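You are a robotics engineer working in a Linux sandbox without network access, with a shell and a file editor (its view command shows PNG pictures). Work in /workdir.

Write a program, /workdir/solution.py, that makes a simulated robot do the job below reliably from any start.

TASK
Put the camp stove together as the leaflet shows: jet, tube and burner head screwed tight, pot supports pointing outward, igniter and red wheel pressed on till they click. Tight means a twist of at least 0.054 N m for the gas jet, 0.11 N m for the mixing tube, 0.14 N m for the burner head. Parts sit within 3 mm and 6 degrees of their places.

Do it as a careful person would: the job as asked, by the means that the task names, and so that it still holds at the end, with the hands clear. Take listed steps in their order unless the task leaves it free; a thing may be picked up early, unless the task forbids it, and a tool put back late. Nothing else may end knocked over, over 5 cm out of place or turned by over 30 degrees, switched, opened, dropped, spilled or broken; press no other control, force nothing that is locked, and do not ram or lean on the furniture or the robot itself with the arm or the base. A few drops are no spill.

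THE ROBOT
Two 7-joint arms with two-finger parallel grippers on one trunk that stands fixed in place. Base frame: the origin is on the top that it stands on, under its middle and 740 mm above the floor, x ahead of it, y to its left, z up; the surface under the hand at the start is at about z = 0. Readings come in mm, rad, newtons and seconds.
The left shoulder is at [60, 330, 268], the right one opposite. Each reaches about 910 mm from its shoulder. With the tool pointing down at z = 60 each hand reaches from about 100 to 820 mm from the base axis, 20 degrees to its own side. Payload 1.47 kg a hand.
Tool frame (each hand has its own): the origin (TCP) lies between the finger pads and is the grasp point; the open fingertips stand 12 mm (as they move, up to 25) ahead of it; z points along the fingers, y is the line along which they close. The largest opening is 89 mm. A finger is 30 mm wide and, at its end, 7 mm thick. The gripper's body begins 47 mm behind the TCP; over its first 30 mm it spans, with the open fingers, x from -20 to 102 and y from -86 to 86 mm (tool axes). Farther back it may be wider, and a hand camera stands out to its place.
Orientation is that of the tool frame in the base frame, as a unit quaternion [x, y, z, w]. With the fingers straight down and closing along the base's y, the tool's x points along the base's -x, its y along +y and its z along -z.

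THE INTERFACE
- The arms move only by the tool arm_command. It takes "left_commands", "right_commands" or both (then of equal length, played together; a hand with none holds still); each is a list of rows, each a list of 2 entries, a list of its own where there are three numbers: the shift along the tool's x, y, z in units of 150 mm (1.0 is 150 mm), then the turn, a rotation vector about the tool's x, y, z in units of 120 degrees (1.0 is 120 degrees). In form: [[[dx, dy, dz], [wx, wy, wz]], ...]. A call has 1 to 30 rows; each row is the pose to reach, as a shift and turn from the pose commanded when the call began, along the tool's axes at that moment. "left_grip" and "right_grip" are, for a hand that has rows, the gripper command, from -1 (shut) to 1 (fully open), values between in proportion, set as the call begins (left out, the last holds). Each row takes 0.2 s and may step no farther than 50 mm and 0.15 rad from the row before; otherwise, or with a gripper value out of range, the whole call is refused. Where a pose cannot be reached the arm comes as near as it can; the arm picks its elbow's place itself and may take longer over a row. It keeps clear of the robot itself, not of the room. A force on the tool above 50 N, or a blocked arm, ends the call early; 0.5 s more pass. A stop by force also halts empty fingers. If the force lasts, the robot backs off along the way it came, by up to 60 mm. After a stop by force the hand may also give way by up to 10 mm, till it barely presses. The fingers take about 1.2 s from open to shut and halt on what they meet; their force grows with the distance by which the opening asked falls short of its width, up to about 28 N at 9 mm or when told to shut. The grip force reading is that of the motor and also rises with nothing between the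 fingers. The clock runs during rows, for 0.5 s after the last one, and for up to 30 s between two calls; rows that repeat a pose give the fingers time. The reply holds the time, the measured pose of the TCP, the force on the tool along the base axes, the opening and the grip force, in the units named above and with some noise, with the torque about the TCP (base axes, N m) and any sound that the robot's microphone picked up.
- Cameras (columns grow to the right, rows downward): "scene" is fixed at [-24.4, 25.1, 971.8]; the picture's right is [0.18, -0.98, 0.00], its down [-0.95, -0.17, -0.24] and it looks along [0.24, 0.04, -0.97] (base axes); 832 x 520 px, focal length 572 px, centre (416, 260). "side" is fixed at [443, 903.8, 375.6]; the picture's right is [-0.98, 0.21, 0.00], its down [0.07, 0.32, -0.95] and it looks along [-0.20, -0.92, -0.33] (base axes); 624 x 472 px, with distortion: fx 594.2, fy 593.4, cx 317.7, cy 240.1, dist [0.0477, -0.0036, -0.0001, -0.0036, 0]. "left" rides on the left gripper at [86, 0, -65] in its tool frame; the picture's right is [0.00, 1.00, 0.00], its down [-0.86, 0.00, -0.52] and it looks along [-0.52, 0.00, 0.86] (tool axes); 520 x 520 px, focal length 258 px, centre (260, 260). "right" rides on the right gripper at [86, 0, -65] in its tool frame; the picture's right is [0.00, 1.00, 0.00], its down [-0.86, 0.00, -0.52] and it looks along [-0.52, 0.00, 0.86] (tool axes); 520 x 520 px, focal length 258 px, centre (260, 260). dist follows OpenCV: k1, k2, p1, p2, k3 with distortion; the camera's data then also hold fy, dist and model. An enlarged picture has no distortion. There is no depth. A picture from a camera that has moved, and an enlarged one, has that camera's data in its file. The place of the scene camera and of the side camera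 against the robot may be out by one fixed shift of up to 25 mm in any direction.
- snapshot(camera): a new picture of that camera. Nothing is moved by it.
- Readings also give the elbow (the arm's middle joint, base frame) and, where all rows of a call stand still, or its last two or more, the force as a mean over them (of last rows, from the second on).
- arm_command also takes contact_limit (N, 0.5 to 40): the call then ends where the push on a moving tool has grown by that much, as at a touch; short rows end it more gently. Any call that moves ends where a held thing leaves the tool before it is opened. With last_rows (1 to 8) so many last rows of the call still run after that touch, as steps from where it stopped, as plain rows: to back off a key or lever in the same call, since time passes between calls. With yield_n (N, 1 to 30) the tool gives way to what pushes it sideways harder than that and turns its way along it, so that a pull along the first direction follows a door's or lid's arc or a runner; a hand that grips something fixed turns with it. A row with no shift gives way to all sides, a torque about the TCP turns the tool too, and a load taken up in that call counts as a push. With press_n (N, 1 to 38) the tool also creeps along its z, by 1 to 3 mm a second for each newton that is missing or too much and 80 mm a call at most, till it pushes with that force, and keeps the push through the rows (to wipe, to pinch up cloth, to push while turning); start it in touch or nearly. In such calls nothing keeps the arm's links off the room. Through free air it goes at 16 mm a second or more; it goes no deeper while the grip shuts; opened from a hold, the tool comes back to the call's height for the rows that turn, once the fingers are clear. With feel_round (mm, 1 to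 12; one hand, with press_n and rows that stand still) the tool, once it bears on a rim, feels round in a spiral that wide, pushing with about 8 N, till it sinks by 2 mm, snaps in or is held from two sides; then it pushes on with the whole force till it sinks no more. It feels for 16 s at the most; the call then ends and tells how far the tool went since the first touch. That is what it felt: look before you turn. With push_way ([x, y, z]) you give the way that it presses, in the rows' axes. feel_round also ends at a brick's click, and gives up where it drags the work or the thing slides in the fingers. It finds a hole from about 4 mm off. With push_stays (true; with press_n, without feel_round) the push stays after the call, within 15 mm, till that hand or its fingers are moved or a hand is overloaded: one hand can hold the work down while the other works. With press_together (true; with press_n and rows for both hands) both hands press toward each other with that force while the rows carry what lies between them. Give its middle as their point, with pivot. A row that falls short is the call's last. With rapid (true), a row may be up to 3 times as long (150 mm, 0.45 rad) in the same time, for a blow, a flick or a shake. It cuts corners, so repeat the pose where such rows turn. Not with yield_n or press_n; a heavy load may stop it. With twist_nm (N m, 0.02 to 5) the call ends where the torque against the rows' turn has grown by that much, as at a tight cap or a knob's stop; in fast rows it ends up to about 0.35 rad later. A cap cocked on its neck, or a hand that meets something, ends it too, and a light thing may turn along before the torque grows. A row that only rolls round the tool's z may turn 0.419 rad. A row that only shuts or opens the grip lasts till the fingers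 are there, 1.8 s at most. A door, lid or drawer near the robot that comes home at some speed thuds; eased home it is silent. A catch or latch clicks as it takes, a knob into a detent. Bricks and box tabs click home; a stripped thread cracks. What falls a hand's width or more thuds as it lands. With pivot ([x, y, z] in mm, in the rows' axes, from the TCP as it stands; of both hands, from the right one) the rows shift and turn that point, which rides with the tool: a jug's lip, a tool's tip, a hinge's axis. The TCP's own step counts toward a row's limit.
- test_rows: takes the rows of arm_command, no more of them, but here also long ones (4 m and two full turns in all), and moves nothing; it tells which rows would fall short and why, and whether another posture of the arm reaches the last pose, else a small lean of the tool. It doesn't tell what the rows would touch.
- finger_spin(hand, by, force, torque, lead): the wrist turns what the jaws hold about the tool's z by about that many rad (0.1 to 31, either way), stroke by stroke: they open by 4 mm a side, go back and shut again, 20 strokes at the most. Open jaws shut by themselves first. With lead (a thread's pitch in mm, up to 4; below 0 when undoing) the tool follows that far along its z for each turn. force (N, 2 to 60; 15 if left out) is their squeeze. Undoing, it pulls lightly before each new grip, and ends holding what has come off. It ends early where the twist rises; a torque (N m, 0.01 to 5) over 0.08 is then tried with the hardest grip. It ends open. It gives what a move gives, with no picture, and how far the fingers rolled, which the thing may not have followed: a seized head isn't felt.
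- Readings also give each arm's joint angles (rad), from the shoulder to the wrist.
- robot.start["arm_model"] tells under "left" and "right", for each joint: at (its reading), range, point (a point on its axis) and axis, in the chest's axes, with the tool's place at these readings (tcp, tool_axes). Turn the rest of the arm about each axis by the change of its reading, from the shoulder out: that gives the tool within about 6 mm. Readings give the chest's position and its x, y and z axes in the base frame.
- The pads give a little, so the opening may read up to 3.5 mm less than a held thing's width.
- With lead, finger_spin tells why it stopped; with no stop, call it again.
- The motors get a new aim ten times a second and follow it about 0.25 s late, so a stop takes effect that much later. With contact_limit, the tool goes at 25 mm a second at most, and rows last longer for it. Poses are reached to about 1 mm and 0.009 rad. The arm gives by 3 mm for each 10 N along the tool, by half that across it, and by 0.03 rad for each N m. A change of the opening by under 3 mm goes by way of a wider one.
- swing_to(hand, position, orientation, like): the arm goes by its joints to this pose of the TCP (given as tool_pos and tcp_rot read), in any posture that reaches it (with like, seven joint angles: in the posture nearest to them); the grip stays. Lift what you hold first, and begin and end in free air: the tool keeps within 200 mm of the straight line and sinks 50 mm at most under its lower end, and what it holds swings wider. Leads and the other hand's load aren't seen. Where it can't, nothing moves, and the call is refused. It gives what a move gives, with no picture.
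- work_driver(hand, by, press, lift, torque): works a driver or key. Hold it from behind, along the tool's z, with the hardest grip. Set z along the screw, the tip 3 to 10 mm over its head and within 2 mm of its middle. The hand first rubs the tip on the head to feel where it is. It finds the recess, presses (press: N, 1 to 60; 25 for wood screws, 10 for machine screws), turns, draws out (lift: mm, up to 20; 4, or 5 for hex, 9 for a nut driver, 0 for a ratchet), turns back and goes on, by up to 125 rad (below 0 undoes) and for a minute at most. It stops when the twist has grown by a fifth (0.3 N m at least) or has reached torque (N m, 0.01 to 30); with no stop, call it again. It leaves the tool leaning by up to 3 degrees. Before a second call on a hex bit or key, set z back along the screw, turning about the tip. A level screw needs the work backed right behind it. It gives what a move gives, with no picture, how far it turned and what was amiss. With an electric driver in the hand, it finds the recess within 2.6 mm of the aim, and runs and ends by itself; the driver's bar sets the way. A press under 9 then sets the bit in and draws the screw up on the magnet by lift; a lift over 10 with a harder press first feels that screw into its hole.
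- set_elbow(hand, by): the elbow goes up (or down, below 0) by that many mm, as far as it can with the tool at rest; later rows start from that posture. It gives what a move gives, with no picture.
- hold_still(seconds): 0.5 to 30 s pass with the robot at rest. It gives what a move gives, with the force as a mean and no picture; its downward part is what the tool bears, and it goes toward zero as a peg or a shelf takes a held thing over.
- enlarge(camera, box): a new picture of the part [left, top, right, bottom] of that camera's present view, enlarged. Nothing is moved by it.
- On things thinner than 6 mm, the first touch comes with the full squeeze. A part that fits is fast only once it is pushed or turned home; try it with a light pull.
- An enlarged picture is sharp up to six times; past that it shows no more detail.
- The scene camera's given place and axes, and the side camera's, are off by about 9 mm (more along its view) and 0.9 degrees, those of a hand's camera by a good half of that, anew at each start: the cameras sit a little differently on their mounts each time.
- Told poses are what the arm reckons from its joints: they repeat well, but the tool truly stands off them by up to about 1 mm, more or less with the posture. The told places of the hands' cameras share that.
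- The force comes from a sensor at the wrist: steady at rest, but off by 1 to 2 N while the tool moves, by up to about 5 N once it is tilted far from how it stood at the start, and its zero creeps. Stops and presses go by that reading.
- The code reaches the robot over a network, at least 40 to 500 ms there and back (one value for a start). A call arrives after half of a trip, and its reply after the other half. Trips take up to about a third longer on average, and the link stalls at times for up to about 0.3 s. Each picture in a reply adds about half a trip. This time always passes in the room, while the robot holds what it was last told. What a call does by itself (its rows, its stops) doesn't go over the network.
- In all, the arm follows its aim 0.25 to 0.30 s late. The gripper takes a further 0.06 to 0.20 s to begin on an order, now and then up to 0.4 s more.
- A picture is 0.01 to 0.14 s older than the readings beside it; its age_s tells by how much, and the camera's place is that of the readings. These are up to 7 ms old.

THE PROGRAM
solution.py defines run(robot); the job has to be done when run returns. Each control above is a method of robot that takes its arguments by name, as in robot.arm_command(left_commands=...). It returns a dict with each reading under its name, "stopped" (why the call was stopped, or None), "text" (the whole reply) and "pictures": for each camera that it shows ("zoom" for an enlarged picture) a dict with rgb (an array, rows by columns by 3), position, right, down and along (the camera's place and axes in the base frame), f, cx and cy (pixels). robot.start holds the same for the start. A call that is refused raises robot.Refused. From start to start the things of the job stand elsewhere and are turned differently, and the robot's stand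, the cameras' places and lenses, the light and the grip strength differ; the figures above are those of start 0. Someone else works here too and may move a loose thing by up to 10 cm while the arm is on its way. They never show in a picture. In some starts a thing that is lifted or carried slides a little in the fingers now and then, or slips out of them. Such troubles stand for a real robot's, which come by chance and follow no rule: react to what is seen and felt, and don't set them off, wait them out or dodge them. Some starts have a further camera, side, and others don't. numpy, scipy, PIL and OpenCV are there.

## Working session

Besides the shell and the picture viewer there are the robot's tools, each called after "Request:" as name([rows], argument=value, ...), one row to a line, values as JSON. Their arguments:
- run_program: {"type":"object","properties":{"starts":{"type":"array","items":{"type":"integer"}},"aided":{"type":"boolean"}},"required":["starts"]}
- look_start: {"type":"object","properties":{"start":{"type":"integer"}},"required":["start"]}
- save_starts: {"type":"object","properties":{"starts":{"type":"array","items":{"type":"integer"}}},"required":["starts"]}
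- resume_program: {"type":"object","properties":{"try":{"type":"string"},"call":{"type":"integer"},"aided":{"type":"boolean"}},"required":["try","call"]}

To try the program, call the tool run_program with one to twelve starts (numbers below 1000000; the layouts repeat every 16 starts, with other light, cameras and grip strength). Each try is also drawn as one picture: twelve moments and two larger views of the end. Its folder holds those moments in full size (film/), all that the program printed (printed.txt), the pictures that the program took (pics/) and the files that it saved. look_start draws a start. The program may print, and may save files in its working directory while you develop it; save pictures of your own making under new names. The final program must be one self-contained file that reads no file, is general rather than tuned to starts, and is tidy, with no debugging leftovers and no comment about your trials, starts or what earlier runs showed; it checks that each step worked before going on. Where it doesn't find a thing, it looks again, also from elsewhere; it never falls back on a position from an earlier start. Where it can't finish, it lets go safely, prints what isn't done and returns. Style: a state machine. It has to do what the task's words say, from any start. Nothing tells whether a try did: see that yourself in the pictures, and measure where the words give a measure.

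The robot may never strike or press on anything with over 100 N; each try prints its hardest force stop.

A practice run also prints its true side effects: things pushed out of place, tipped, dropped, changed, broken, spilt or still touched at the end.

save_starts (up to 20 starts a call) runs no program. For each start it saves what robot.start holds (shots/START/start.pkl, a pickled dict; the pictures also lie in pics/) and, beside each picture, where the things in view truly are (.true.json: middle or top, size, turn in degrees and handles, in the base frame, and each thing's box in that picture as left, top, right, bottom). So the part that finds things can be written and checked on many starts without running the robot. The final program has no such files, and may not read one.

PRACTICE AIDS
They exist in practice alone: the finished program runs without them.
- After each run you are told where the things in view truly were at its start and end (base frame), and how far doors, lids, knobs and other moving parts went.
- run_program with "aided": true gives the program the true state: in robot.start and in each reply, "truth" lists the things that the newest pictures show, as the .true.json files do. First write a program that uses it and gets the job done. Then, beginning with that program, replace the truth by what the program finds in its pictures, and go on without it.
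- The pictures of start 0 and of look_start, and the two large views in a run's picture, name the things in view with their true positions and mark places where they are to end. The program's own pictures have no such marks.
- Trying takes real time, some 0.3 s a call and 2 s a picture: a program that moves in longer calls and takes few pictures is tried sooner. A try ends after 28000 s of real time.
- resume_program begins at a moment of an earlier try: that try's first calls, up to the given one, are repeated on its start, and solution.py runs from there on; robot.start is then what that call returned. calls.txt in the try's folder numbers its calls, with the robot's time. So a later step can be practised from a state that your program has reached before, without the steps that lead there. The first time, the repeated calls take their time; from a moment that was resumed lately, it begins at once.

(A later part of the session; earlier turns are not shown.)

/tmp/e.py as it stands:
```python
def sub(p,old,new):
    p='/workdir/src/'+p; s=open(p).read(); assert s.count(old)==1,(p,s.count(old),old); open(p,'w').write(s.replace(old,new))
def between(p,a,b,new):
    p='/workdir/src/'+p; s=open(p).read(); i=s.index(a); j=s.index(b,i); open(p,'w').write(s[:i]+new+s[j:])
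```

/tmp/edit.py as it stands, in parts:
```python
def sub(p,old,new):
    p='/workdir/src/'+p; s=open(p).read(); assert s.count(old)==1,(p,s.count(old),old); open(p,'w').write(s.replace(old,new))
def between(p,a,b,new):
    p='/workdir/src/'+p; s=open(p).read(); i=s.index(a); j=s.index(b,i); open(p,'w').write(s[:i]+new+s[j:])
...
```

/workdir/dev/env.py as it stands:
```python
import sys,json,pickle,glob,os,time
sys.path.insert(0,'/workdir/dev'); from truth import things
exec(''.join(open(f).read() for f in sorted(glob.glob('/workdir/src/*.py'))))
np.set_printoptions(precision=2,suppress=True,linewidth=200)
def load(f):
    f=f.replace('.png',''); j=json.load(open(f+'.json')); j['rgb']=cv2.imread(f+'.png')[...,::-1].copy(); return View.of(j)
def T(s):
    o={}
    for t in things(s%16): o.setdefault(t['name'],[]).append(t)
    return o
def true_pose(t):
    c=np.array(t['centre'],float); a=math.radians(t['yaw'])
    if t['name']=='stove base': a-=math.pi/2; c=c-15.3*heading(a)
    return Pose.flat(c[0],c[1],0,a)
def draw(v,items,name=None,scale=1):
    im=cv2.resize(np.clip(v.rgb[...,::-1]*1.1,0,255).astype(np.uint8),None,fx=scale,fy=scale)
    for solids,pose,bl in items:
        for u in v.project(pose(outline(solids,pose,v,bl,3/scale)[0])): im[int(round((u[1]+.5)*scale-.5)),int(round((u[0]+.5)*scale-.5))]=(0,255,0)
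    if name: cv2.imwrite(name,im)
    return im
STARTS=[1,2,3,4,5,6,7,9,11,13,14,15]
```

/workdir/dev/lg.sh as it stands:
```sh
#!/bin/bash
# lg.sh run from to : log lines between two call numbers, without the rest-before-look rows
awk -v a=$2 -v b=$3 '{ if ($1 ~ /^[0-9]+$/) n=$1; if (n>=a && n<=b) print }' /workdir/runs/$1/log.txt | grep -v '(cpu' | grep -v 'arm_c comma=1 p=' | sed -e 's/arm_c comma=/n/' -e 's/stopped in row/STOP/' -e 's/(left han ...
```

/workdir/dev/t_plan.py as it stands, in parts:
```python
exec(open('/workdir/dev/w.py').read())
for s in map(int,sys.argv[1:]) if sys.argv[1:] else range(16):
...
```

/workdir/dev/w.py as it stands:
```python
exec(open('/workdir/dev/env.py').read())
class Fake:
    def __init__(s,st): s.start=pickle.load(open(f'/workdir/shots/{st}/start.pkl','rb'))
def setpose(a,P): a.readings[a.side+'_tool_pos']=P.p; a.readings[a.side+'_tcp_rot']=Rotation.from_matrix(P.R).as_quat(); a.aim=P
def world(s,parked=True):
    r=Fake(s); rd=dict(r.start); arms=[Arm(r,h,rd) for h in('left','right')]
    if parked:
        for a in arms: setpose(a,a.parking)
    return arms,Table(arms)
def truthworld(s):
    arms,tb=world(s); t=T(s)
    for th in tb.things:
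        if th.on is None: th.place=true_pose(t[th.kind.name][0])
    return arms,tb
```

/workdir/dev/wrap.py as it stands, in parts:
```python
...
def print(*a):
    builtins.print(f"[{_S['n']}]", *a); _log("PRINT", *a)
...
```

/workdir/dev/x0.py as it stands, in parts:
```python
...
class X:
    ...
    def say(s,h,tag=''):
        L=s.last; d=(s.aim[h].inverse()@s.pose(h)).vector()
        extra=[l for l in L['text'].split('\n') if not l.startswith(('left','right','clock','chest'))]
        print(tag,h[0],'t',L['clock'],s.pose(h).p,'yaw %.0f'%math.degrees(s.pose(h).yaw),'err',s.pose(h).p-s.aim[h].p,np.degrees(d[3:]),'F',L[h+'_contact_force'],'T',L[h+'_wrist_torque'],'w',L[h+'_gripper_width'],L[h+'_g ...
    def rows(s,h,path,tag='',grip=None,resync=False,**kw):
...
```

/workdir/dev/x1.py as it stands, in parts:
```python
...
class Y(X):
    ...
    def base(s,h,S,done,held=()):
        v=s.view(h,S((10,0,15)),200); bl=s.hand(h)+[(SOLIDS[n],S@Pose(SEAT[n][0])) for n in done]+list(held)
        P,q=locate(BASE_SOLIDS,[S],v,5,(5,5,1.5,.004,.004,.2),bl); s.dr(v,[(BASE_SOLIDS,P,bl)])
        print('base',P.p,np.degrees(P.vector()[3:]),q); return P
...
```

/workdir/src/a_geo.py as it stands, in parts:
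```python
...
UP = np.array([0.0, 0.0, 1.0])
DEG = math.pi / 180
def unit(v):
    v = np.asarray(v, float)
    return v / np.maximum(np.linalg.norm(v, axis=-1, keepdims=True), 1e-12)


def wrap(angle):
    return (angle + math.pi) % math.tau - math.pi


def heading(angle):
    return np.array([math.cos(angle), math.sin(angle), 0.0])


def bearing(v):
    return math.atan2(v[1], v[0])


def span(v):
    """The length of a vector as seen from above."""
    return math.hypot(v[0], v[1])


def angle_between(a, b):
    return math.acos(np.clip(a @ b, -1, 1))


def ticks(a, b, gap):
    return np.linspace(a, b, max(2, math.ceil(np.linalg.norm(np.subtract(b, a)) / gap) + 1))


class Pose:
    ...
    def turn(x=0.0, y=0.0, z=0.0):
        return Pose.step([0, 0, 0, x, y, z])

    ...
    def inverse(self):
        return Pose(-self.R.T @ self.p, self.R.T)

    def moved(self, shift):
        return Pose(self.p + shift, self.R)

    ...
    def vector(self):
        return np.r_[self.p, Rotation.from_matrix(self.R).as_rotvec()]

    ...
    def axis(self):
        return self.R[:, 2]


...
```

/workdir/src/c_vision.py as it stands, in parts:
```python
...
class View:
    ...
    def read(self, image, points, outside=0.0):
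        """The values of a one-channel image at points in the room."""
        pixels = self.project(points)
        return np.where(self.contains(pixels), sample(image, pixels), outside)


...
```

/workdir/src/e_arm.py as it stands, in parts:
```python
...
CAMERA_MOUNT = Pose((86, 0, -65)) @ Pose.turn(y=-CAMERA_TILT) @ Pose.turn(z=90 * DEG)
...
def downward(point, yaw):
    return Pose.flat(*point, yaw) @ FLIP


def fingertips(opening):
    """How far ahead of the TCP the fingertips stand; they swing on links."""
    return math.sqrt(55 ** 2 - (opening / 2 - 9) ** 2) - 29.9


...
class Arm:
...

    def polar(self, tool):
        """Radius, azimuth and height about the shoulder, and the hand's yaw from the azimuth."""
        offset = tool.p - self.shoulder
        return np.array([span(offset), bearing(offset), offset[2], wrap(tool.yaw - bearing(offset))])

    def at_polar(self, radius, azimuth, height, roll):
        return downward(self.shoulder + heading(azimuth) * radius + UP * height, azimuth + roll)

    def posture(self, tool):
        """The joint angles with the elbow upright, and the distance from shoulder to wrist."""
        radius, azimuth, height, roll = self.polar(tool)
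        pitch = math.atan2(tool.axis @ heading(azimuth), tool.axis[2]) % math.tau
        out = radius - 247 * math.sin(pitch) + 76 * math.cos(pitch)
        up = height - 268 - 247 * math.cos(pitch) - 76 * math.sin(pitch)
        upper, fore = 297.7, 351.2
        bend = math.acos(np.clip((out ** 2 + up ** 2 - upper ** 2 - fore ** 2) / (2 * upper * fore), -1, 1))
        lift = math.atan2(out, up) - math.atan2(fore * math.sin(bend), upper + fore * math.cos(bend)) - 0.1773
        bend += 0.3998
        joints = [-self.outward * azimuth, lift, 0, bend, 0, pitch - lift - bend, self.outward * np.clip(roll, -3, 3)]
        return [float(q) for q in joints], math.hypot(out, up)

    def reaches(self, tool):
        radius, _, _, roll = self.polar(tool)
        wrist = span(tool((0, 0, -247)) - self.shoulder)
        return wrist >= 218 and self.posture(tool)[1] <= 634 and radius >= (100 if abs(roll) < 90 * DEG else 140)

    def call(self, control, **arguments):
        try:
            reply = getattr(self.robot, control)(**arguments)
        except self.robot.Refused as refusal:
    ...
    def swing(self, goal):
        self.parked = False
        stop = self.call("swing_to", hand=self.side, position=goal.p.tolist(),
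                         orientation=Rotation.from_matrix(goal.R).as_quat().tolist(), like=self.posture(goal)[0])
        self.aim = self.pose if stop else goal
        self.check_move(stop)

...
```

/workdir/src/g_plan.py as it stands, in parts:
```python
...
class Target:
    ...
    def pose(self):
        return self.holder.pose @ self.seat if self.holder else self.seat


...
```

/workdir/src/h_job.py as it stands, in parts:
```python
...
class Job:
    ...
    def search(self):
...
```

```bash
cd /workdir && cat runs/019_start103/printed.txt | head -20; dev/lg.sh 019_start103 88 130
```

```text
[85] gas jet: 0.21 N m after 3.02 turns
[91] gas jet: 0.9 mm high, 0.5 mm aside, leaning by 0.1 degrees
[107] carry: the mixing tube has left the fingers
[118] the mixing tube isn't where it was
[124] the mixing tube isn't where it was
[130] the mixing tube isn't where it was
[136] the mixing tube isn't where it was
[142] the mixing tube isn't where it was
[148] the mixing tube isn't where it was
[154] the mixing tube isn't where it was
[160] the mixing tube isn't where it was
[166] the mixing tube isn't where it was
[172] the mixing tube isn't where it was
[178] the mixing tube isn't where it was
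[184] the mixing tube isn't where it was
[190] the mixing tube isn't where it was
[194] Not done: mixing tube, air collar, wind guard, burner head, igniter, pot support, pot support, pot support, pot support, valve wheel
clock 251.2 calls 194
 [89] fit stove base q=0.90 p=[259.1 115.8 0.1] yaw=-7.6 tilt=0.0 moved=[-0.3 -0.5 0.1] ERR=[0.2 -0.2 1.4]
 [91] fit gas jet q=0.93 p=[258.8 115.4 27. ] yaw=37.5 tilt=0.2 moved=[-0.3 -0.4 0.9] ERR=[-0.2 -0.6 1. ]
PRINT gas jet: 0.9 mm high, 0.5 mm aside, leaning by 0.1 degrees
== NEXT gas jet effort=1
== APPROACH gas jet effort=2
 pick mixing tube left cost=17.6 p=[262.7 261.7 45.5] r=214 roll=-101 lean=10
 92 t=141 l n3 p=[258.8 115.5 177.7] yaw=-119 tilt=0.3 F=[0.3 -0.5 0.4] Tz=0.000 w=22.8 j7=-71 j3=-2 
 93 t=142 l swing p=[267.6 270.3 200.2] yaw=-120 tilt=10.0 F=[0.3 -0.1 0.2] Tz=-0.020 w=22.8 j7=-110 j3=-8 
 94 t=144 l n1 grip=1.0 p=[267.5 270.2 199.7] yaw=-120 tilt=9.9 F=[-0.3 -0.1 -0.2] Tz=0.000 w=88.8 j7=-110 j3=-8 
 [96] seen: stove base [258.1 115.7] ERR=[-0.8 -0.3 1.2]; wind guard [261.5 411.7] ERR=[1.5 -1.3 -0.3]; mixing tube [262.9 263.1] ERR=[-0. -0.9 -0.5] | missing: []
== AIM mixing tube effort=3
 pick mixing tube left cost=17.1 p=[262.1 261.7 45.5] r=213 roll=-101 lean=10
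 97 t=147 l n3 grip=-0.03 p=[267.1 270.3 103.7] yaw=-120 tilt=10.3 F=[0.2 0.1 0.3] Tz=0.000 w=42.8 j7=-113 j3=-11 
 [99] fit mixing tube q=0.88 p=[262.6 263.2 0. ] yaw=0.0 tilt=0.0 moved=[-0.3 0.1 0. ] ERR=[-0.3 -0.8 -0.5]
 pick mixing tube left cost=17.1 p=[261.8 261.8 45.5] r=213 roll=-101 lean=10
== GRASP mixing tube effort=4
 101 t=152 l n5 conta=8 p=[261.8 261.9 45. ] yaw=-120 tilt=10.2 F=[-0.4 -0.2 -0.2] Tz=0.010 w=42.8 j7=-115 j3=-13 
 102 t=153 l n1 grip=-1.0 p=[261.6 261.9 45.2] yaw=-120 tilt=9.9 F=[0.3 0.3 0.1] Tz=0.000 w=28.8 j7=-115 j3=-13 
 103 t=155 l n6 p=[261.6 262.1 75.2] yaw=-120 tilt=9.9 F=[0.2 0.3 -0.3] Tz=-0.010 w=28.8 j7=-112 j3=-11 
 [105] fit mixing tube q=0.94 p=[262.8 263.7 29.7] yaw=-0.0 tilt=0.3 moved=[0.3 0.2 -0.3] ERR=[0.7 -0.4 0.2]
== CARRY mixing tube effort=5
 106 t=157 l n3 p=[261.2 261.8 200.5] yaw=-120 tilt=9.9 F=[0. 0. -0.9] Tz=-0.010 w=28.8 j7=-108 j3=-8 
 107 t=161 l swing p=[274. 195.1 206.2] yaw=-0 tilt=10.0 F=[-0.5 0.2 0.2] Tz=-0.010 w=0.0 j7=36 j3=5 stopped the held thing left the tool; the commanded pose is now the measured 
PRINT carry: the mixing tube has left the fingers
== RECOVER mixing tube effort=6
 108 t=162 l n1 grip=-0.82 p=[273.9 195.5 206.2] yaw=-0 tilt=10.0 F=[-0.3 0.1 0. ] Tz=-0.010 w=8.0 j7=36 j3=5 
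 110 t=164 l n1 grip=1.0 p=[273.9 195.5 206.1] yaw=-0 tilt=10.0 F=[-0.4 -0.1 0.1] Tz=0.000 w=88.5 j7=36 j3=5 
 [112] seen: stove base [258.2 116.4] ERR=[-0.6 0.4 1.2] | missing: ['mixing tube']
== NEXT mixing tube effort=7
== SEARCH mixing tube effort=8
 113 t=169 l swing p=[292. 390.6 479.7] yaw=-75 tilt=0.3 F=[-0.2 -0.2 0.2] Tz=-0.010 w=88.5 j7=-89 j3=-1 
 [114] seen: mixing tube [347.9 338. ] ERR=[-1. 0. 13.5] | missing: []
== NEXT mixing tube effort=9
== APPROACH mixing tube effort=10
 pick mixing tube left cost=11.4 p=[347.9 338. 44.8] r=288 roll=-77 lean=0
 115 t=172 l swing p=[348. 337.4 200.1] yaw=-75 tilt=0.1 F=[-0.1 0.2 0.2] Tz=0.000 w=88.5 j7=-76 j3=-1 
 116 t=172 l n1 grip=1.0 p=[348. 337.6 200.2] yaw=-75 tilt=0.2 F=[0.1 0.2 0.3] Tz=-0.010 w=88.5 j7=-76 j3=-1 
 [118] seen: wind guard [261.3 412.7] ERR=[1.3 -0.3 -0.3] | missing: []
PRINT the mixing tube isn't where it was
== NEXT mixing tube effort=11
== SEARCH mixing tube effort=12
 119 t=175 l swing p=[291.9 390.8 479.6] yaw=-75 tilt=0.2 F=[0.1 0. 0.3] Tz=-0.010 w=88.5 j7=-89 j3=-1 
 [120] seen: mixing tube [348.2 338.3] ERR=[-0.8 0.3 13.5] | missing: []
== NEXT mixing tube effort=13
== APPROACH mixing tube effort=14
 pick mixing tube left cost=11.4 p=[348.2 338.3 44.8] r=288 roll=-77 lean=0
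 121 t=178 l swing p=[347.5 338.1 199.4] yaw=-75 tilt=0.2 F=[0.2 0.3 0.2] Tz=0.000 w=88.5 j7=-76 j3=-1 
 122 t=179 l n1 grip=1.0 p=[347.5 338.1 199.6] yaw=-75 tilt=0.1 F=[0.3 0.1 0.5] Tz=0.000 w=88.5 j7=-76 j3=-1 
 [124] seen: wind guard [261.3 412.7] ERR=[1.3 -0.3 -0.3] | missing: []
PRINT the mixing tube isn't where it was
== NEXT mixing tube effort=15
== SEARCH mixing tube effort=16
 125 t=182 l swing p=[292.3 391.1 479.7] yaw=-75 tilt=0.2 F=[0. -0.3 -0.1] Tz=-0.010 w=88.5 j7=-89 j3=-1 
 [126] seen: mixing tube [348.2 337.4] ERR=[-0.8 -0.6 13.5] | missing: []
== NEXT mixing tube effort=17
== APPROACH mixing tube effort=18
 pick mixing tube left cost=11.4 p=[348.2 337.4 44.8] r=288 roll=-76 lean=0
 127 t=184 l swing p=[348.5 337.8 200.1] yaw=-75 tilt=0.2 F=[-0.2 -0.2 0.6] Tz=0.000 w=88.5 j7=-76 j3=-1 
 128 t=185 l n1 grip=1.0 p=[348.4 337.9 200.1] yaw=-75 tilt=0.1 F=[0. 0.1 0.3] Tz=0.000 w=88.5 j7=-76 j3=-1 
 [130] seen: wind guard [261.4 412.7] ERR=[1.4 -0.3 -0.3] | missing: []
PRINT the mixing tube isn't where it was
== NEXT mixing tube effort=19
== SEARCH mixing tube effort=20
```

```bash
cd /workdir && ls runs/019_start102/pics | sed -n 1,200p | tr '\n' ' ' | cut -c1-1500; cat dev/mont.py; sed -n 90,100p runs/019_start102/calls.txt | cut -c1-300
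```

```text
000_left.json 000_left.png 000_right.json 000_right.png 000_scene.json 000_scene.png 000_side.json 000_side.png 004_scene.json 004_scene.png 008_zoom.json 008_zoom.png 011_zoom.json 011_zoom.png 015_zoom.json 015_zoom.png 018_zoom.json 018_zoom.png 025_zoom.json 025_zoom.png 028_zoom.json 028_zoom.png 032_zoom.json 032_zoom.png 035_zoom.json 035_zoom.png 041_zoom.json 041_zoom.png 046_zoom.json 046_zoom.png 053_zoom.json 053_zoom.png 059_zoom.json 059_zoom.png 061_zoom.json 061_zoom.png 106_zoom.json 106_zoom.png 108_zoom.json 108_zoom.png 114_zoom.json 114_zoom.png 118_zoom.json 118_zoom.png 122_zoom.json 122_zoom.png 124_scene.json 124_scene.png 128_zoom.json 128_zoom.png 131_scene.json 131_scene.png 135_zoom.json 135_zoom.png 138_scene.json 138_scene.png 142_zoom.json 142_zoom.png 145_scene.json 145_scene.png 149_zoom.json 149_zoom.png 152_scene.json 152_scene.png 156_zoom.json 156_zoom.png 158_scene.json 158_scene.png 162_zoom.json 162_zoom.png 164_scene.json 164_scene.png 168_zoom.json 168_zoom.png 170_scene.json 170_scene.png 174_zoom.json 174_zoom.png 176_scene.json 176_scene.png 180_zoom.json 180_zoom.png 182_scene.json 182_scene.png 186_zoom.json 186_zoom.png 188_scene.json 188_scene.png 192_zoom.json 192_zoom.png 194_scene.json 194_scene.png 198_zoom.json 198_zoom.png 200_scene.json 200_scene.png 204_zoom.json 204_zoom.png 206_scene.json 206_scene.png 210_zoom.json 210_zoom.png 
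import sys,cv2,numpy as np
# mont.py out cols [rot] files...
out=sys.argv[1]; cols=int(sys.argv[2]); fs=sys.argv[3:]
rot=False; sc=1
while fs[0] in('rot',) or fs[0].startswith('s='):
    if fs[0]=='rot': rot=True
    else: sc=float(fs[0][2:])
    fs=fs[1:]
ims=[]
for f in fs:
    im=cv2.imread(f)
    if rot: im=im[::-1,::-1].copy()
    if sc!=1: im=cv2.resize(im,None,fx=sc,fy=sc,interpolation=cv2.INTER_AREA if sc<1 else cv2.INTER_CUBIC)
    cv2.putText(im,f.split('/')[-1][:-4],(3,14),0,0.5,(0,255,255),1)
    ims.append(im)
H=max(i.shape[0] for i in ims); W=max(i.shape[1] for i in ims)
rows=(len(ims)+cols-1)//cols
m=np.zeros((H*rows,W*cols,3),np.uint8)
for k,i in enumerate(ims): m[k//cols*H:k//cols*H+i.shape[0],k%cols*W:k%cols*W+i.shape[1]]=i
cv2.imwrite(out,m)
90 130.0 s swing_to
91 131.8 s arm_command
92 132.6 s arm_command
93 132.7 s enlarge
94 135.0 s arm_command
95 136.2 s arm_command
96 136.9 s arm_command
97 137.0 s enlarge
98 139.0 s arm_command
99 139.7 s arm_command
100 139.8 s enlarge
```

```bash
cd /workdir && python3 dev/mont.py /tmp/m.png 3 s=0.7 runs/019_start102/pics/114_zoom.png runs/019_start102/pics/118_zoom.png runs/019_start102/pics/122_zoom.png runs/019_start102/pics/128_zoom.png runs/019_start103/ov_112_table.jpg runs/019_start103/ov_118_table.jpg
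```

```text
(no output)
```

View /tmp/m.png

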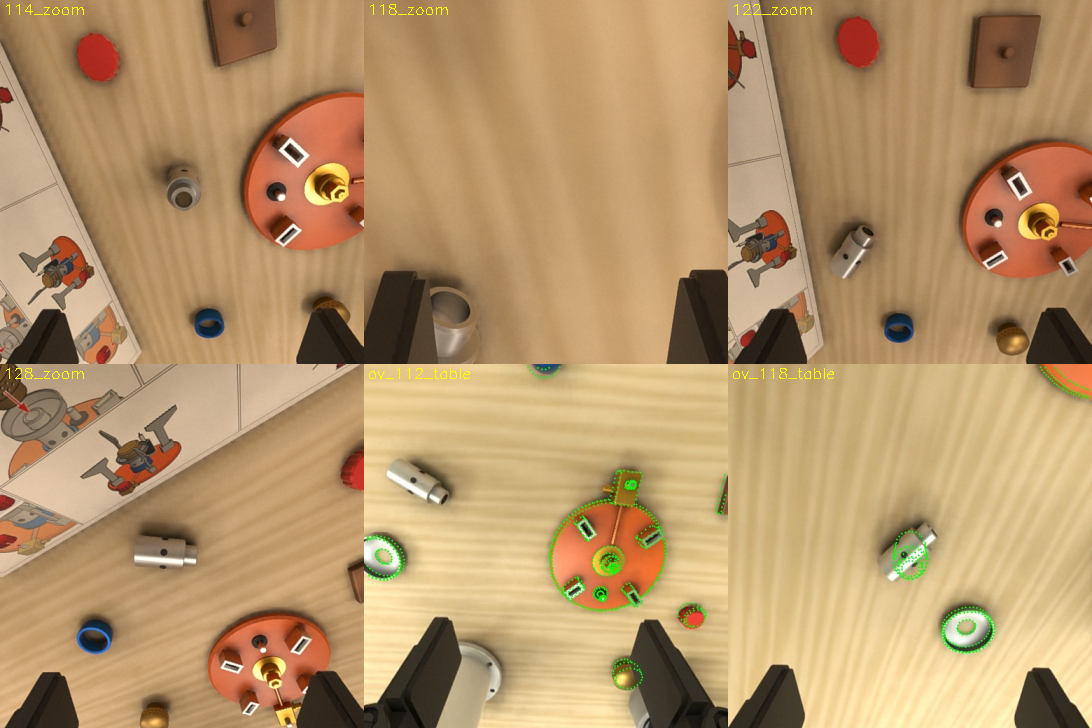

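```bash
cd /workdir && for r in runs/019*; do echo "--- $r $(tail -1 $r/printed.txt)"; awk '/^== /{st=$2} /fit /{ if ((st=="GRASP"||st=="CARRY") && $0 !~ /stove base/) print st, $0}' $r/log.txt | python3 -c "
import sys,re
for l in sys.stdin:
    m=re.search(r'moved=\[([^\]]*)\]',l); v=[float(x) for x in m.group(1).split()]; q=float(re.search(r'q=([\d.]+)',l).group(1)); t=float(re.search(r'tilt=([\d.]+)',l).group(1))
    if max(map(abs,v))>1.6 or q<0.5 or t>2.5: print(re.sub(' +',' ',l.strip())[:150])
" | head -8; grep -h "left the fingers\|isn't where" $r/printed.txt | head -2; done
```

```text
--- runs/019_start100 clock 691.7 calls 510
--- runs/019_start101 clock 802.3 calls 543
CARRY [51] fit gas jet q=0.45 p=[290.1 133.1 48.1] yaw=103.8 tilt=1.3 moved=[-1.2 -5.1 -4.4] ERR=[ 0.1 -4.7 -3.9]
CARRY [53] fit gas jet q=0.53 p=[291.1 141.1 53.1] yaw=104.0 tilt=7.5 moved=[ 1. 2.9 14.7] ERR=[0.8 2.1 1. ]
CARRY [450] fit igniter q=0.92 p=[335.8 137.1 106. ] yaw=14.4 tilt=0.1 moved=[ 0. -0. -2.9] ERR=[-0.2 0.1 2.5]
--- runs/019_start102 clock 270.4 calls 187
[100] the mixing tube isn't where it was
[106] the mixing tube isn't where it was
--- runs/019_start103 clock 251.2 calls 194
[107] carry: the mixing tube has left the fingers
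[118] the mixing tube isn't where it was
--- runs/019_start104 clock 849.7 calls 599
--- runs/019_start105 clock 683.0 calls 459
--- runs/019_start109 clock 337.3 calls 202
--- runs/019_start110 clock 60.9 calls 57
--- runs/019_start112 clock 1076.0 calls 662
[203] carry: the wind guard has left the fingers
--- runs/019_start113 clock 74.7 calls 50
--- runs/019_start114 clock 773.2 calls 539
--- runs/019_start115 clock 640.6 calls 487
GRASP [452] fit valve wheel q=0.70 p=[ 176.8 -276.9 30.5] yaw=-0.0 tilt=0.2 moved=[1.8 0.1 0.5] ERR=[-0.2 0.1 0.3]
```

```bash
cd /workdir && cat runs/019_start114/printed.txt | cut -c1-150 | head -30; grep -n "pick \|== CARRY\|PRINT" runs/019_start114/log.txt | sed -n '30,70p' | cut -c1-160
```

```text
[92] gas jet: 0.10 N m after 2.99 turns
[98] gas jet: 0.6 mm high, 0.4 mm aside, leaning by 0.0 degrees
[152] mixing tube: 0.20 N m after 3.00 turns
[159] mixing tube: -0.0 mm high, 0.0 mm aside, leaning by 0.0 degrees
[190] air collar: 0.3 mm high, 0.3 mm aside, leaning by 0.7 degrees
[219] wind guard: 0.0 mm high, 0.3 mm aside, leaning by 0.1 degrees
[296] burner head: 0.28 N m after 3.05 turns
[302] burner head: -0.3 mm high, 0.0 mm aside, leaning by 0.1 degrees
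[539] Not done: igniter, pot support, pot support, pot support, pot support, valve wheel
clock 773.2 calls 539
361:   pick burner head left cost=14.5 p=[305.1 234.6  38.5] r=263 roll=-9 lean=0
365:   pick burner head left cost=14.5 p=[305.7 234.4  38.5] r=264 roll=-9 lean=0
375:== CARRY burner head effort=11
418:PRINT burner head: 0.28 N m after 3.05 turns
427:PRINT burner head: -0.3 mm high, 0.0 mm aside, leaning by 0.1 degrees
432:   pick igniter right cost=69.8 p=[ 303.1 -270.    44.1] r=250 roll=-104 lean=0
442:   pick igniter right cost=64.2 p=[ 299.2 -263.1   44.1] r=248 roll=-106 lean=0
447:   pick igniter right cost=64.2 p=[ 299.2 -263.2   44.1] r=248 roll=-106 lean=0
457:== CARRY igniter effort=5
475:   pick igniter right cost=62.9 p=[394.4 -95.5  44.1] r=408 roll=25 lean=0
481:   pick igniter right cost=63.0 p=[394.8 -94.6  44.1] r=409 roll=25 lean=0
485:   pick igniter right cost=63.0 p=[395.  -94.6  44.1] r=409 roll=25 lean=0
496:== CARRY igniter effort=11
512:   pick igniter right cost=63.0 p=[394.4 -95.5  44.1] r=408 roll=25 lean=0
518:   pick igniter right cost=62.9 p=[394.6 -95.2  44.1] r=409 roll=25 lean=0
522:   pick igniter right cost=62.9 p=[394.5 -95.4  44.1] r=409 roll=25 lean=0
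532:== CARRY igniter effort=17
548:   pick igniter right cost=63.0 p=[394.4 -95.5  44.1] r=408 roll=25 lean=0
554:   pick igniter right cost=63.0 p=[394.3 -94.9  44.1] r=409 roll=25 lean=0
558:   pick igniter right cost=63.0 p=[394.6 -94.8  44.1] r=409 roll=25 lean=0
568:== CARRY igniter effort=23
584:   pick igniter right cost=63.0 p=[394.4 -95.5  44.1] r=408 roll=25 lean=0
590:   pick igniter right cost=63.0 p=[394.8 -94.4  44.1] r=409 roll=25 lean=0
594:   pick igniter right cost=63.0 p=[394.8 -94.4  44.1] r=409 roll=25 lean=0
604:== CARRY igniter effort=29
622:   pick igniter right cost=63.0 p=[394.4 -95.5  44.1] r=408 roll=25 lean=0
628:   pick igniter right cost=63.0 p=[394.7 -94.   44.1] r=410 roll=25 lean=0
632:   pick igniter right cost=63.0 p=[394.9 -94.4  44.1] r=409 roll=25 lean=0
644:== CARRY igniter effort=35
662:   pick igniter right cost=63.0 p=[394.4 -95.5  44.1] r=408 roll=25 lean=0
668:   pick igniter right cost=63.0 p=[395.5 -95.   44.1] r=410 roll=25 lean=0
672:   pick igniter right cost=63.0 p=[395.7 -95.   44.1] r=410 roll=25 lean=0
684:== CARRY igniter effort=41
702:   pick igniter right cost=63.0 p=[394.4 -95.5  44.1] r=408 roll=25 lean=0
708:   pick igniter right cost=63.0 p=[394.2 -95.5  44.1] r=408 roll=25 lean=0
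712:   pick igniter right cost=63.0 p=[394.4 -95.6  44.1] r=408 roll=25 lean=0
724:== CARRY igniter effort=47
740:   pick igniter right cost=63.0 p=[394.4 -95.5  44.1] r=408 roll=25 lean=0
746:   pick igniter right cost=62.9 p=[394.5 -94.4  44.1] r=409 roll=25 lean=0
750:   pick igniter right cost=62.9 p=[394.4 -94.5  44.1] r=409 roll=25 lean=0
760:== CARRY igniter effort=53
```

```bash
cd /workdir && cat dev/t_plan.py && export OMP_NUM_THREADS=1 OPENBLAS_NUM_THREADS=1 && cat > /tmp/t.py <<'E'
exec(open('/workdir/dev/w.py').read())
for s in range(16):
    arms,tb=truthworld(s); b=tb.base.pose
    print(s, b.p[:2], 'yaw %.0f'%(b.yaw/DEG), 'L %.0f R %.0f'%tuple(span(b.p-a.shoulder) for a in arms), 'ign', b((-46,0,0))[:2], 'leaflet', tb.leaflet.pose.p[:2], '%.0f'%(tb.leaflet.pose.yaw/DEG), [a.shoulder[:2] for a in arms])
E
python3 /tmp/t.py
```

```text
exec(open('/workdir/dev/w.py').read())
for s in map(int,sys.argv[1:]) if sys.argv[1:] else range(16):
    arms,tb=truthworld(s); pl=Planner(tb); act=arms[0]; o=f'{s:2}'; t0=time.time()
    for kind in ORDER:
        parts=[x for x in tb.things if x.kind is kind and not x.done]
        pk=pl.best_pick(parts,act)
        if pk is None: o+=f' |{kind.name[-4:]} NONE'; part=parts[0]; part.done=True; part.put(kind.seats[len(parts)-1],tb.base); continue
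        part=pk.part; act=pk.arm; H=pk.tool.inverse()@part.pose; tg=pl.best_seat(part,act,H)
        lean=angle_between(pk.tool.axis,-UP)/DEG
        g1=hand_gaps(pk.tool,kind.width+14,tb.obstacles(act,pk.tool.p,part)).min()
        o+=f' |{kind.name[-4:]} {act.side[0]}'+(f'/{lean:.0f}' if lean>3 else '')+f' {pk.cost:.0f}'+(f' g{g1:.0f}' if g1<8 else '')
        if abs(act.polar(pk.tool)[3])>155*DEG: o+=' R'
        if tg is None: o+=' RELAY'
        elif kind.twist:
            a=pl.free_arc(part,act)
            if a[1]-a[0]<5.5: o+=f' arc{(a[1]-a[0])/DEG:.0f}'
        if tg:
            setpose(act,pk.tool); n=len(pl.route(act,tg.pose@H.inverse())); o+='*'*(n-2); setpose(act,(tg.pose@H.inverse()))
            if abs(act.polar(act.aim)[3])>155*DEG and not kind.twist: o+=' S'
        part.put(tg.seat if tg else kind.seats[0],tb.base); part.done=True
        if tg and len(pl.viewpoints(part,act))<3: o+=' NOVIEW'
    print(o,'%.1fs'%(time.time()-t0),flush=True)
0 [223.62  98.77] yaw 20 L 283 R 459 ign [180.4   83.03] leaflet [603. 104.] -85 [array([ 60., 330.]), array([  60., -330.])]
1 [201.02  54.11] yaw -32 L 310 R 409 ign [162.01  78.48] leaflet [572. -41.] -79 [array([ 60., 330.]), array([  60., -330.])]
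2 [154.86 115.19] yaw -97 L 235 R 455 ign [160.47 160.84] leaflet [570.  56.] -93 [array([ 60., 330.]), array([  60., -330.])]
3 [287.29  40.53] yaw -178 L 368 R 435 ign [333.26  42.14] leaflet [549.  96.] -87 [array([ 60., 330.]), array([  60., -330.])]
4 [195.76  86.67] yaw 5 L 279 R 438 ign [149.93  82.66] leaflet [591. 137.] -90 [array([ 60., 330.]), array([  60., -330.])]
5 [290.3  138.73] yaw 179 L 299 R 522 ign [336.29 137.93] leaflet [631. 255.] -84 [array([ 60., 330.]), array([  60., -330.])]
6 [ 375.06 -258.58] yaw -142 L 668 R 323 ign [ 411.31 -230.26] leaflet [630. -34.] -47 [array([ 60., 330.]), array([  60., -330.])]
7 [259.81 115.86] yaw -7 L 293 R 489 ign [214.16 121.47] leaflet [635. 171.] -97 [array([ 60., 330.]), array([  60., -330.])]
8 [322.63  71.53] yaw 163 L 368 R 480 ign [366.62  58.08] leaflet [599. 131.] -88 [array([ 60., 330.]), array([  60., -330.])]
9 [232.7  155.73] yaw 1 L 245 R 516 ign [186.71 154.93] leaflet [623.  77.] -101 [array([ 60., 330.]), array([  60., -330.])]
10 [186.4    7.78] yaw 84 L 346 R 361 ign [181.59 -37.96] leaflet [614.  -1.] -97 [array([ 60., 330.]), array([  60., -330.])]
11 [262.22 105.6 ] yaw -174 L 302 R 480 ign [307.96 110.41] leaflet [604. -20.] -85 [array([ 60., 330.]), array([  60., -330.])]
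12 [251.03  67.82] yaw 12 L 324 R 441 ign [206.04  58.26] leaflet [645.  98.] -84 [array([ 60., 330.]), array([  60., -330.])]
13 [ 437.43 -182.81] yaw -133 L 637 R 405 ign [ 468.81 -149.17] leaflet [609. -14.] -56 [array([ 60., 330.]), array([  60., -330.])]
14 [354.47 249.71] yaw 88 L 305 R 650 ign [352.86 203.74] leaflet [ 625. -101.] -97 [array([ 60., 330.]), array([  60., -330.])]
15 [302.3   56.27] yaw -179 L 366 R 456 ign [348.29  57.07] leaflet [597.  89.] -88 [array([ 60., 330.]), array([  60., -330.])]
```

```bash
cd /workdir && python3 dev/mont.py /tmp/m.png 2 s=0.62 $(ls runs/019_start114/pics/*_scene.png | sed -n 2p) $(ls runs/019_start113/pics/*_scene.png | sed -n 2p) $(ls runs/019_start109/pics/*_scene.png | sed -n 2p) $(ls runs/019_start110/pics/*_scene.png | sed -n 2p)
```

```text
(no output)
```

View /tmp/m.png

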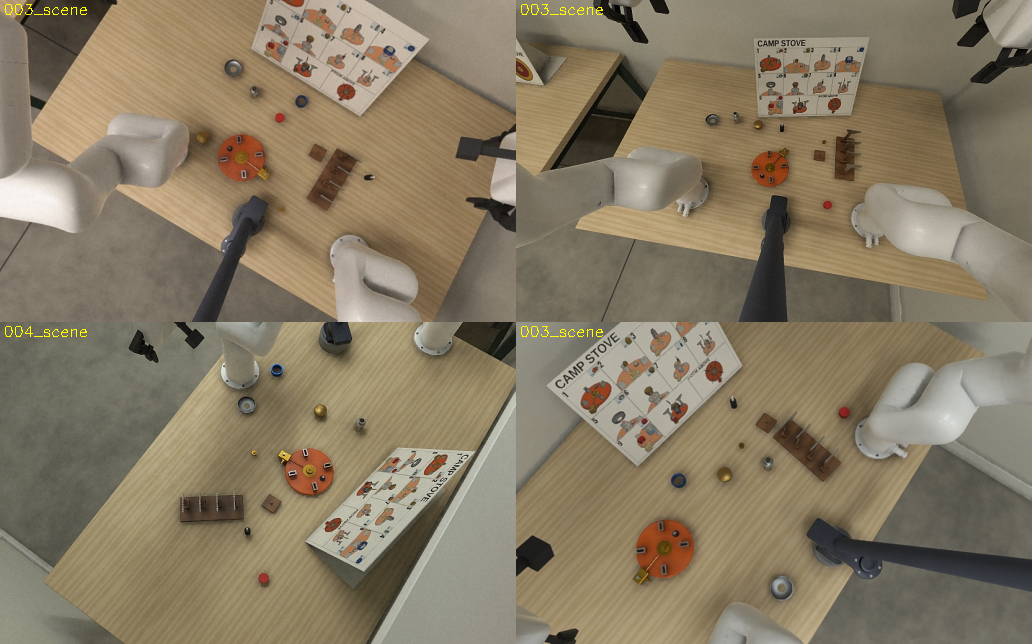

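```bash
cd /workdir && export OMP_NUM_THREADS=1 OPENBLAS_NUM_THREADS=1 && python3 - <<'E'
import pickle,numpy as np
np.set_printoptions(precision=2,suppress=True,linewidth=200)
s=pickle.load(open('shots/0/start.pkl','rb'))
for h in ('left','right'):
    m=s['arm_model'][h]
    for k,v in m.items(): print(h,k,np.array(v).round(2).tolist())
E
python3 dev/t_plan.py 2 13 14; grep -h -A12 "REFUSED" runs/019_start110/log.txt | head -8 | cut -c1-400; grep -rl test_rows --include=*.py . | head
```

```text
left at [0.69, -0.22, -0.24, 2.17, -0.06, 1.18, -2.67]
left range [[-3.05, 3.05], [-2.02, 2.06], [-3.05, 3.05], [-0.05, 3.16], [-3.05, 3.05], [-1.66, 3.11], [-3.05, 3.05]]
left point [[60.0, 330.0, 0.0], [60.0, 330.0, 0.0], [9.9, 371.0, 285.8], [56.3, 349.1, 297.1], [366.6, 195.1, 239.8], [366.6, 195.1, 239.8], [434.3, 160.5, 142.9]]
left axis [[0.0, 0.0, -1.0], [0.63, 0.77, 0.0], [0.17, -0.14, -0.98], [0.44, 0.9, -0.05], [-0.82, 0.42, 0.38], [0.46, 0.89, 0.0], [-0.0, -0.0, 1.0]]
 2 | jet l 27 g7 |tube l 13 |llar l 16 |uard l 9 |head l/24 79 RELAY |iter r 70 RELAY |port r/8 21 |port r 15 |port r 21 |port l/8 20 |heel l 12 3.6s
13 | jet r 22 |tube r 12 |llar r/24 28 |uard r/24 21 |head r 15 |iter r 19 |port r 10 |port r 9 |port r 11 |port r 12 S |heel r 18 2.2s
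14 | jet l 18 |tube l 13 |llar l 14 |uard l/17 18 |head l 15 |iter l 20 |port r/15 31 |port r/22 32 |port l/8 30 |port l/8 20 |heel r/24 82 RELAY 2.4s
  18 swing_to REFUSED it found no way there; nothing moved {'hand': 'right', 'position': [354.1421903611019, 249.51148368280792, 300.0], 'orientation': [0.060272837319231, 0.9981819398694256, 6.112101588138939e-17, 3.6906468649262696e-18], 'like': [1.101111695495182, 0.7424787191886333, 0.0, 0.7662554106444002, 0.0, 1.6328585237567597, -1.919862177193763]}
   (cpu 0.0)
PRINT calibrate: swing_to was refused: it found no way there; nothing moved
== RECOVER  effort=5
  19 t=34 r arm_c comma=1 p=[ 300.  -320.2  480.2] yaw=92 tilt=0.3 F=[ 0.1  0.1 -0.1] Tz=0.000 w=88.8 j7=-90 j3=0  
   (cpu 0.0)
== NEXT  effort=6
   (cpu 0.0)
./dev/x1.py
./dev/x2.py
./runs/015_start12/solution.py
./runs/016_start3/solution.py
./runs/018_start3/solution.py
./runs/016_start2/solution.py
./runs/016_start6/solution.py
./runs/016_start4/solution.py
./runs/016_start13/solution.py
./runs/016_start14/solution.pyTraceback (most recent call last):
  File "<stdin>", line 6, in <module>
numpy._core._exceptions._UFuncOutputCastingError: Cannot cast ufunc 'multiply' output from dtype('float64') to dtype('bool') with casting rule 'same_kind'
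```

```bash
cd /workdir && cat dev/x2.py | head -60; grep -h -B1 -A3 "test_rows\|fall short" runs/018_start3/printed.txt | head -20 | cut -c1-300
```

```text
def run(robot):
    job = Job(robot)
    L, R = job.arms
    for a in job.arms: job.park(a)
    def test(arm, goal, n=20):
        start = arm.aim
        way = (start.inverse() @ goal).vector()
        rows = [[(way[:3] * (k + 1) / n / 150).tolist(), (way[3:] * (k + 1) / n / (120 * DEG)).tolist()] for k in range(n)]
        r = robot.test_rows(**{f"{arm.side}_commands": rows})
        return r["text"]
    for radius in (300, 380, 460, 560):
        for z in (130, 200):
            for roll in (0, 90, -90, 150):
                try:
                    L.swing(L.at_polar(radius, -55 * DEG, 200, roll * DEG))
                    L.line(L.aim.at_height(z))
                except Blocked as e:
                    print(radius, z, roll, e); continue
                rows = []
                for az in range(-57, -97, -2):
                    way = (L.aim.inverse() @ L.at_polar(radius, az * DEG, z, roll * DEG)).vector()
                    rows.append([(way[:3] / 150).tolist(), (way[3:] / (120 * DEG)).tolist()])
                print(radius, z, roll, robot.test_rows(left_commands=rows)["text"][:330].replace("\n", " | "))
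300 130 0 left hand would fall short: row 18, 19, 20 (row 18: the arm would meet the robot's body; short by 5.0 mm and 0.017 rad; no clear posture reaches the last pose from here; it does with the tool turned by [0.017, 0.262, 0.0] rad about the base axes)
300 130 90 every row is in reach
300 130 -90 left hand would fall short: row 15, 16, 17, 18, 19, 20 (row 15: the arm would meet the robot's body; short by 8.0 mm and 0.017 rad; another posture of the arm reaches the last pose)
300 130 150 every row is in reach
300 200 0 every row is in reach
300 200 90 every row is in reach
300 200 -90 left hand would fall short: row 17, 18, 19, 20 (row 17: the arm would meet the robot's body; short by 8.0 mm and 0.017 rad; another posture of the arm reaches the last pose)
300 200 150 every row is in reach
380 130 0 every row is in reach
380 130 90 every row is in reach
380 130 -90 every row is in reach
380 130 150 left hand would fall short: row 18, 19, 20 (row 18: the arm would meet the robot's body; short by 15.0 mm and 0.035 rad; no clear posture reaches the last pose from here)
380 200 0 every row is in reach
380 200 90 every row is in reach
380 200 -90 every row is in reach
380 200 150 left hand would fall short: row 19, 20 (row 19: the arm would meet the robot's body; short by 10.0 mm and 0.035 rad; no clear posture reaches the last pose from here; it does with the tool turned by [0.297, 0.436, 0.0] rad about the base axes)
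460 130 0 left hand would fall short: row 16, 17, 18, 19, 20 (row 16: the arm would meet the other arm; short by 14.0 mm and 0.035 rad; another posture of the arm reaches the last pose)
460 130 90 every row is in reach
460 130 -90 every row is in reach
460 130 150 every row is in reach
```

```bash
cd /workdir && export OMP_NUM_THREADS=1 OPENBLAS_NUM_THREADS=1 && python3 - <<'E'
import pickle,numpy as np
s=pickle.load(open('shots/0/start.pkl','rb'))
for h in ('left','right'):
    m=s['arm_model'][h]
    for k,v in m.items():
        if k in('at','axis','point','range','tcp'): print(h,k,np.array(v,float).round(2).tolist())
print(s['arm_model'].keys())
E
```

```text
left at [0.69, -0.22, -0.24, 2.17, -0.06, 1.18, -2.67]
left range [[-3.05, 3.05], [-2.02, 2.06], [-3.05, 3.05], [-0.05, 3.16], [-3.05, 3.05], [-1.66, 3.11], [-3.05, 3.05]]
left point [[60.0, 330.0, 0.0], [60.0, 330.0, 0.0], [9.9, 371.0, 285.8], [56.3, 349.1, 297.1], [366.6, 195.1, 239.8], [366.6, 195.1, 239.8], [434.3, 160.5, 142.9]]
left axis [[0.0, 0.0, -1.0], [0.63, 0.77, 0.0], [0.17, -0.14, -0.98], [0.44, 0.9, -0.05], [-0.82, 0.42, 0.38], [0.46, 0.89, 0.0], [-0.0, -0.0, 1.0]]
left tcp [434.4, 160.5, -6.9]
right at [1.46, -0.31, -0.88, 2.04, -0.25, 1.31, -2.48]
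right range [[-3.05, 3.05], [-2.02, 2.06], [-3.05, 3.05], [-0.05, 3.16], [-3.05, 3.05], [-1.66, 3.11], [-3.05, 3.05]]
right point [[60.0, -330.0, 0.0], [60.0, -330.0, 0.0], [49.6, -419.1, 279.0], [93.4, -392.0, 289.3], [380.3, -190.1, 274.9], [380.3, -190.1, 274.9], [440.0, -143.1, 177.9]]
right axis [[0.0, 0.0, 1.0], [-0.99, 0.12, 0.0], [-0.04, -0.3, 0.95], [-0.55, 0.8, 0.24], [0.76, 0.6, -0.25], [-0.62, 0.79, -0.0], [0.0, -0.0, -1.0]]
right tcp [440.0, -143.1, 28.1]
dict_keys(['left', 'right'])
```

```bash
cd /workdir && export OMP_NUM_THREADS=1 OPENBLAS_NUM_THREADS=1 && cat /tmp/e.py - > /tmp/edit.py <<'E'
between('e_arm.py','    def polar(self, tool):','    def reaches(self, tool):','''    def polar(self, tool):
        """Radius, azimuth and height about the shoulder, and the hand's yaw from the azimuth."""
        offset = tool.p - self.shoulder
        return np.array([span(offset), bearing(offset), offset[2], wrap(hand_yaw(tool) - bearing(offset))])

    def at_polar(self, radius, azimuth, height, roll):
        return downward(self.shoulder + heading(azimuth) * radius + UP * height, azimuth + roll)

    def posture(self, tool):
        """The joint angles with the elbow upright, and the distance from shoulder to wrist."""
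        upper, fore = 297.7, 351.2
        flange = tool((0, 0, -247)) - self.shoulder - 268 * UP
        hinge = unit(np.cross(UP, flange))
        for _ in range(6):
            offset = unit(np.cross(tool.axis, hinge))
            wrist = flange - 76 * offset
            azimuth, stretch = bearing(wrist), np.linalg.norm(wrist)
            bend = math.acos(np.clip((stretch ** 2 - upper ** 2 - fore ** 2) / (2 * upper * fore), -1, 1))
            lift = angle_between(unit(wrist), UP) - math.atan2(fore * math.sin(bend), upper + fore * math.cos(bend))
            lift, bend = lift - 0.1773, bend + 0.3998
            across = heading(azimuth + 90 * DEG)
            forearm = heading(azimuth) * math.sin(lift + bend) + UP * math.cos(lift + bend)
            square = np.cross(forearm, tool.axis)
            hinge = unit(hinge * 0.2 + square * math.copysign(1, square @ across + 0.5))
        joints = [-azimuth, lift, 0, bend, -turn_about(forearm, across, hinge), turn_about(hinge, forearm, tool.axis),
                  -turn_about(tool.axis, offset, tool.R[:, 0])]
        return np.multiply(joints, [self.outward, 1] * 3 + [self.outward]), stretch

''')
sub('e_arm.py','like=self.posture(goal)[0])','like=self.posture(goal)[0].clip(-3, 3).tolist())')
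sub('e_arm.py','def fingertips(opening):','''def hand_yaw(tool):
    return bearing(tool.R[:, 1]) + 90 * DEG


def fingertips(opening):''')
sub('a_geo.py','def ticks(a, b, gap):','''def turn_about(axis, a, b):
    """The signed angle from a to b about an axis."""
    return math.atan2(np.cross(a, b) @ axis, a @ b - (a @ axis) * (b @ axis))


def ticks(a, b, gap):''')
E
python3 /tmp/edit.py && cat > /tmp/t.py <<'E'
exec(open('/workdir/dev/w.py').read())
r=Fake(0); arms,tb=world(0)
def fk(side,q):
    m=r.start['arm_model'][side]; P=Pose(m['tcp'],np.array(m['tool_axes']).T)
    for k in range(6,-1,-1):
        R=Rotation.from_rotvec(unit(m['axis'][k])*(q[k]-m['at'][k])).as_matrix(); c=np.array(m['point'][k])
        P=Pose(c-R@c,R)@P
    return P.moved(268*UP)
for a in arms:
  for rad,roll,lean in [(400,0,0),(400,100,0),(220,60,0),(240,90,24),(240,-90,24),(150,0,17),(600,0,-24),(600,0,24),(550,0,-60),(550,0,60),(450,90,60),(450,-90,60),(450,90,90),(450,60,90),(450,120,90),(550,45,60),(600,20,70)]:
    t=a.at_polar(rad,0.3,60,roll*DEG)@Pose.turn(y=lean*DEG); q,st=a.posture(t); e=(t.inverse()@fk(a.side,q)).vector()
    print(a.side,rad,roll,lean,np.round(q/DEG),'%.0f'%st,'err %.0f mm %.0f deg'%(np.linalg.norm(e[:3]),np.linalg.norm(e[3:])/DEG),'camera z %.0f'%t(CAMERA_MOUNT.p)[2])
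E
python3 /tmp/t.py
```

```text
left 400 0 0 [-17.   5.   0. 143.   0.  32.  -0.] 326 err 0 mm 0 deg camera z 125
left 400 100 0 [-17.   5.   0. 143.  -0.  32. 100.] 326 err 0 mm 0 deg camera z 125
left 220 60 0 [-17. -33.   0. 178.   0.  35.  60.] 149 err 0 mm 0 deg camera z 125
left 240 90 24 [ -1. -20.   0. 169. -35.  43. 134.] 196 err 0 mm 0 deg camera z 154
left 240 -90 24 [ -33.  -20.    0.  169.   35.   43. -134.] 196 err 0 mm 0 deg camera z 154
left 150 0 17 [ -17. -150.    0.  203.    0.  110.    0.] 8 err 46 mm 0 deg camera z 147
left 600 0 -24 [-17.  62.   0.  48.   0.  94.  -0.] 633 err 0 mm 0 deg camera z 84
left 600 0 24 [-17.  28.   0. 120.   0.   8.  -0.] 430 err 0 mm 0 deg camera z 154
left 550 0 -60 [-17.  81.   0.  23.   0. 136.  -0.] 726 err 77 mm 0 deg camera z 18
left 550 0 60 [-17.  39.   0. 142.  -0. -61.   0.] 334 err 0 mm 0 deg camera z 167
left 450 90 60 [  7.  32.   0. 115. -55.  76. 150.] 451 err 0 mm 0 deg camera z 167
left 450 -90 60 [ -41.   32.    0.  115.   55.   76. -150.] 451 err 0 mm 0 deg camera z 167
left 450 90 90 [ 13.  53.   0. 101. -62. 103. 157.] 507 err 0 mm 0 deg camera z 146
left 450 60 90 [ 16.  41.   0. 128. -87.  91. 169.] 398 err 0 mm 0 deg camera z 146
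left 450 120 90 [  6.  70.   0.  65. -46. 124. 150.] 605 err 0 mm 0 deg camera z 146
left 550 45 60 [  -3.   27.    0.  126. -102.   50.  148.] 407 err 0 mm 0 deg camera z 167
left 600 20 70 [ -3.  52.   0. 123.  36. -66.  -3.] 419 err 0 mm 0 deg camera z 163
right 400 0 0 [ 17.   5.  -0. 143.  -0.  32.   0.] 326 err 0 mm 0 deg camera z 125
right 400 100 0 [  17.    5.   -0.  143.    0.   32. -100.] 326 err 0 mm 0 deg camera z 125
right 220 60 0 [ 17. -33.  -0. 178.  -0.  35. -60.] 149 err 0 mm 0 deg camera z 125
right 240 90 24 [   1.  -20.   -0.  169.   35.   43. -134.] 196 err 0 mm 0 deg camera z 154
right 240 -90 24 [ 33. -20.  -0. 169. -35.  43. 134.] 196 err 0 mm 0 deg camera z 154
right 150 0 17 [  17. -150.   -0.  203.   -0.  110.   -0.] 8 err 46 mm 0 deg camera z 147
right 600 0 -24 [17. 62. -0. 48. -0. 94.  0.] 633 err 0 mm 0 deg camera z 84
right 600 0 24 [ 17.  28.  -0. 120.  -0.   8.   0.] 430 err 0 mm 0 deg camera z 154
right 550 0 -60 [ 17.  81.  -0.  23.  -0. 136.   0.] 726 err 77 mm 0 deg camera z 18
right 550 0 60 [ 17.  39.  -0. 142.   0. -61.  -0.] 334 err 0 mm 0 deg camera z 167
right 450 90 60 [  -7.   32.   -0.  115.   55.   76. -150.] 451 err 0 mm 0 deg camera z 167
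right 450 -90 60 [ 41.  32.  -0. 115. -55.  76. 150.] 451 err 0 mm 0 deg camera z 167
right 450 90 90 [ -13.   53.   -0.  101.   62.  103. -157.] 507 err 0 mm 0 deg camera z 146
right 450 60 90 [ -16.   41.   -0.  128.   87.   91. -169.] 398 err 0 mm 0 deg camera z 146
right 450 120 90 [  -6.   70.   -0.   65.   46.  124. -150.] 605 err 0 mm 0 deg camera z 146
right 550 45 60 [   3.   27.   -0.  126.  102.   50. -148.] 407 err 0 mm 0 deg camera z 167
right 600 20 70 [  3.  52.  -0. 123. -36. -66.   3.] 419 err 0 mm 0 deg camera z 163
```

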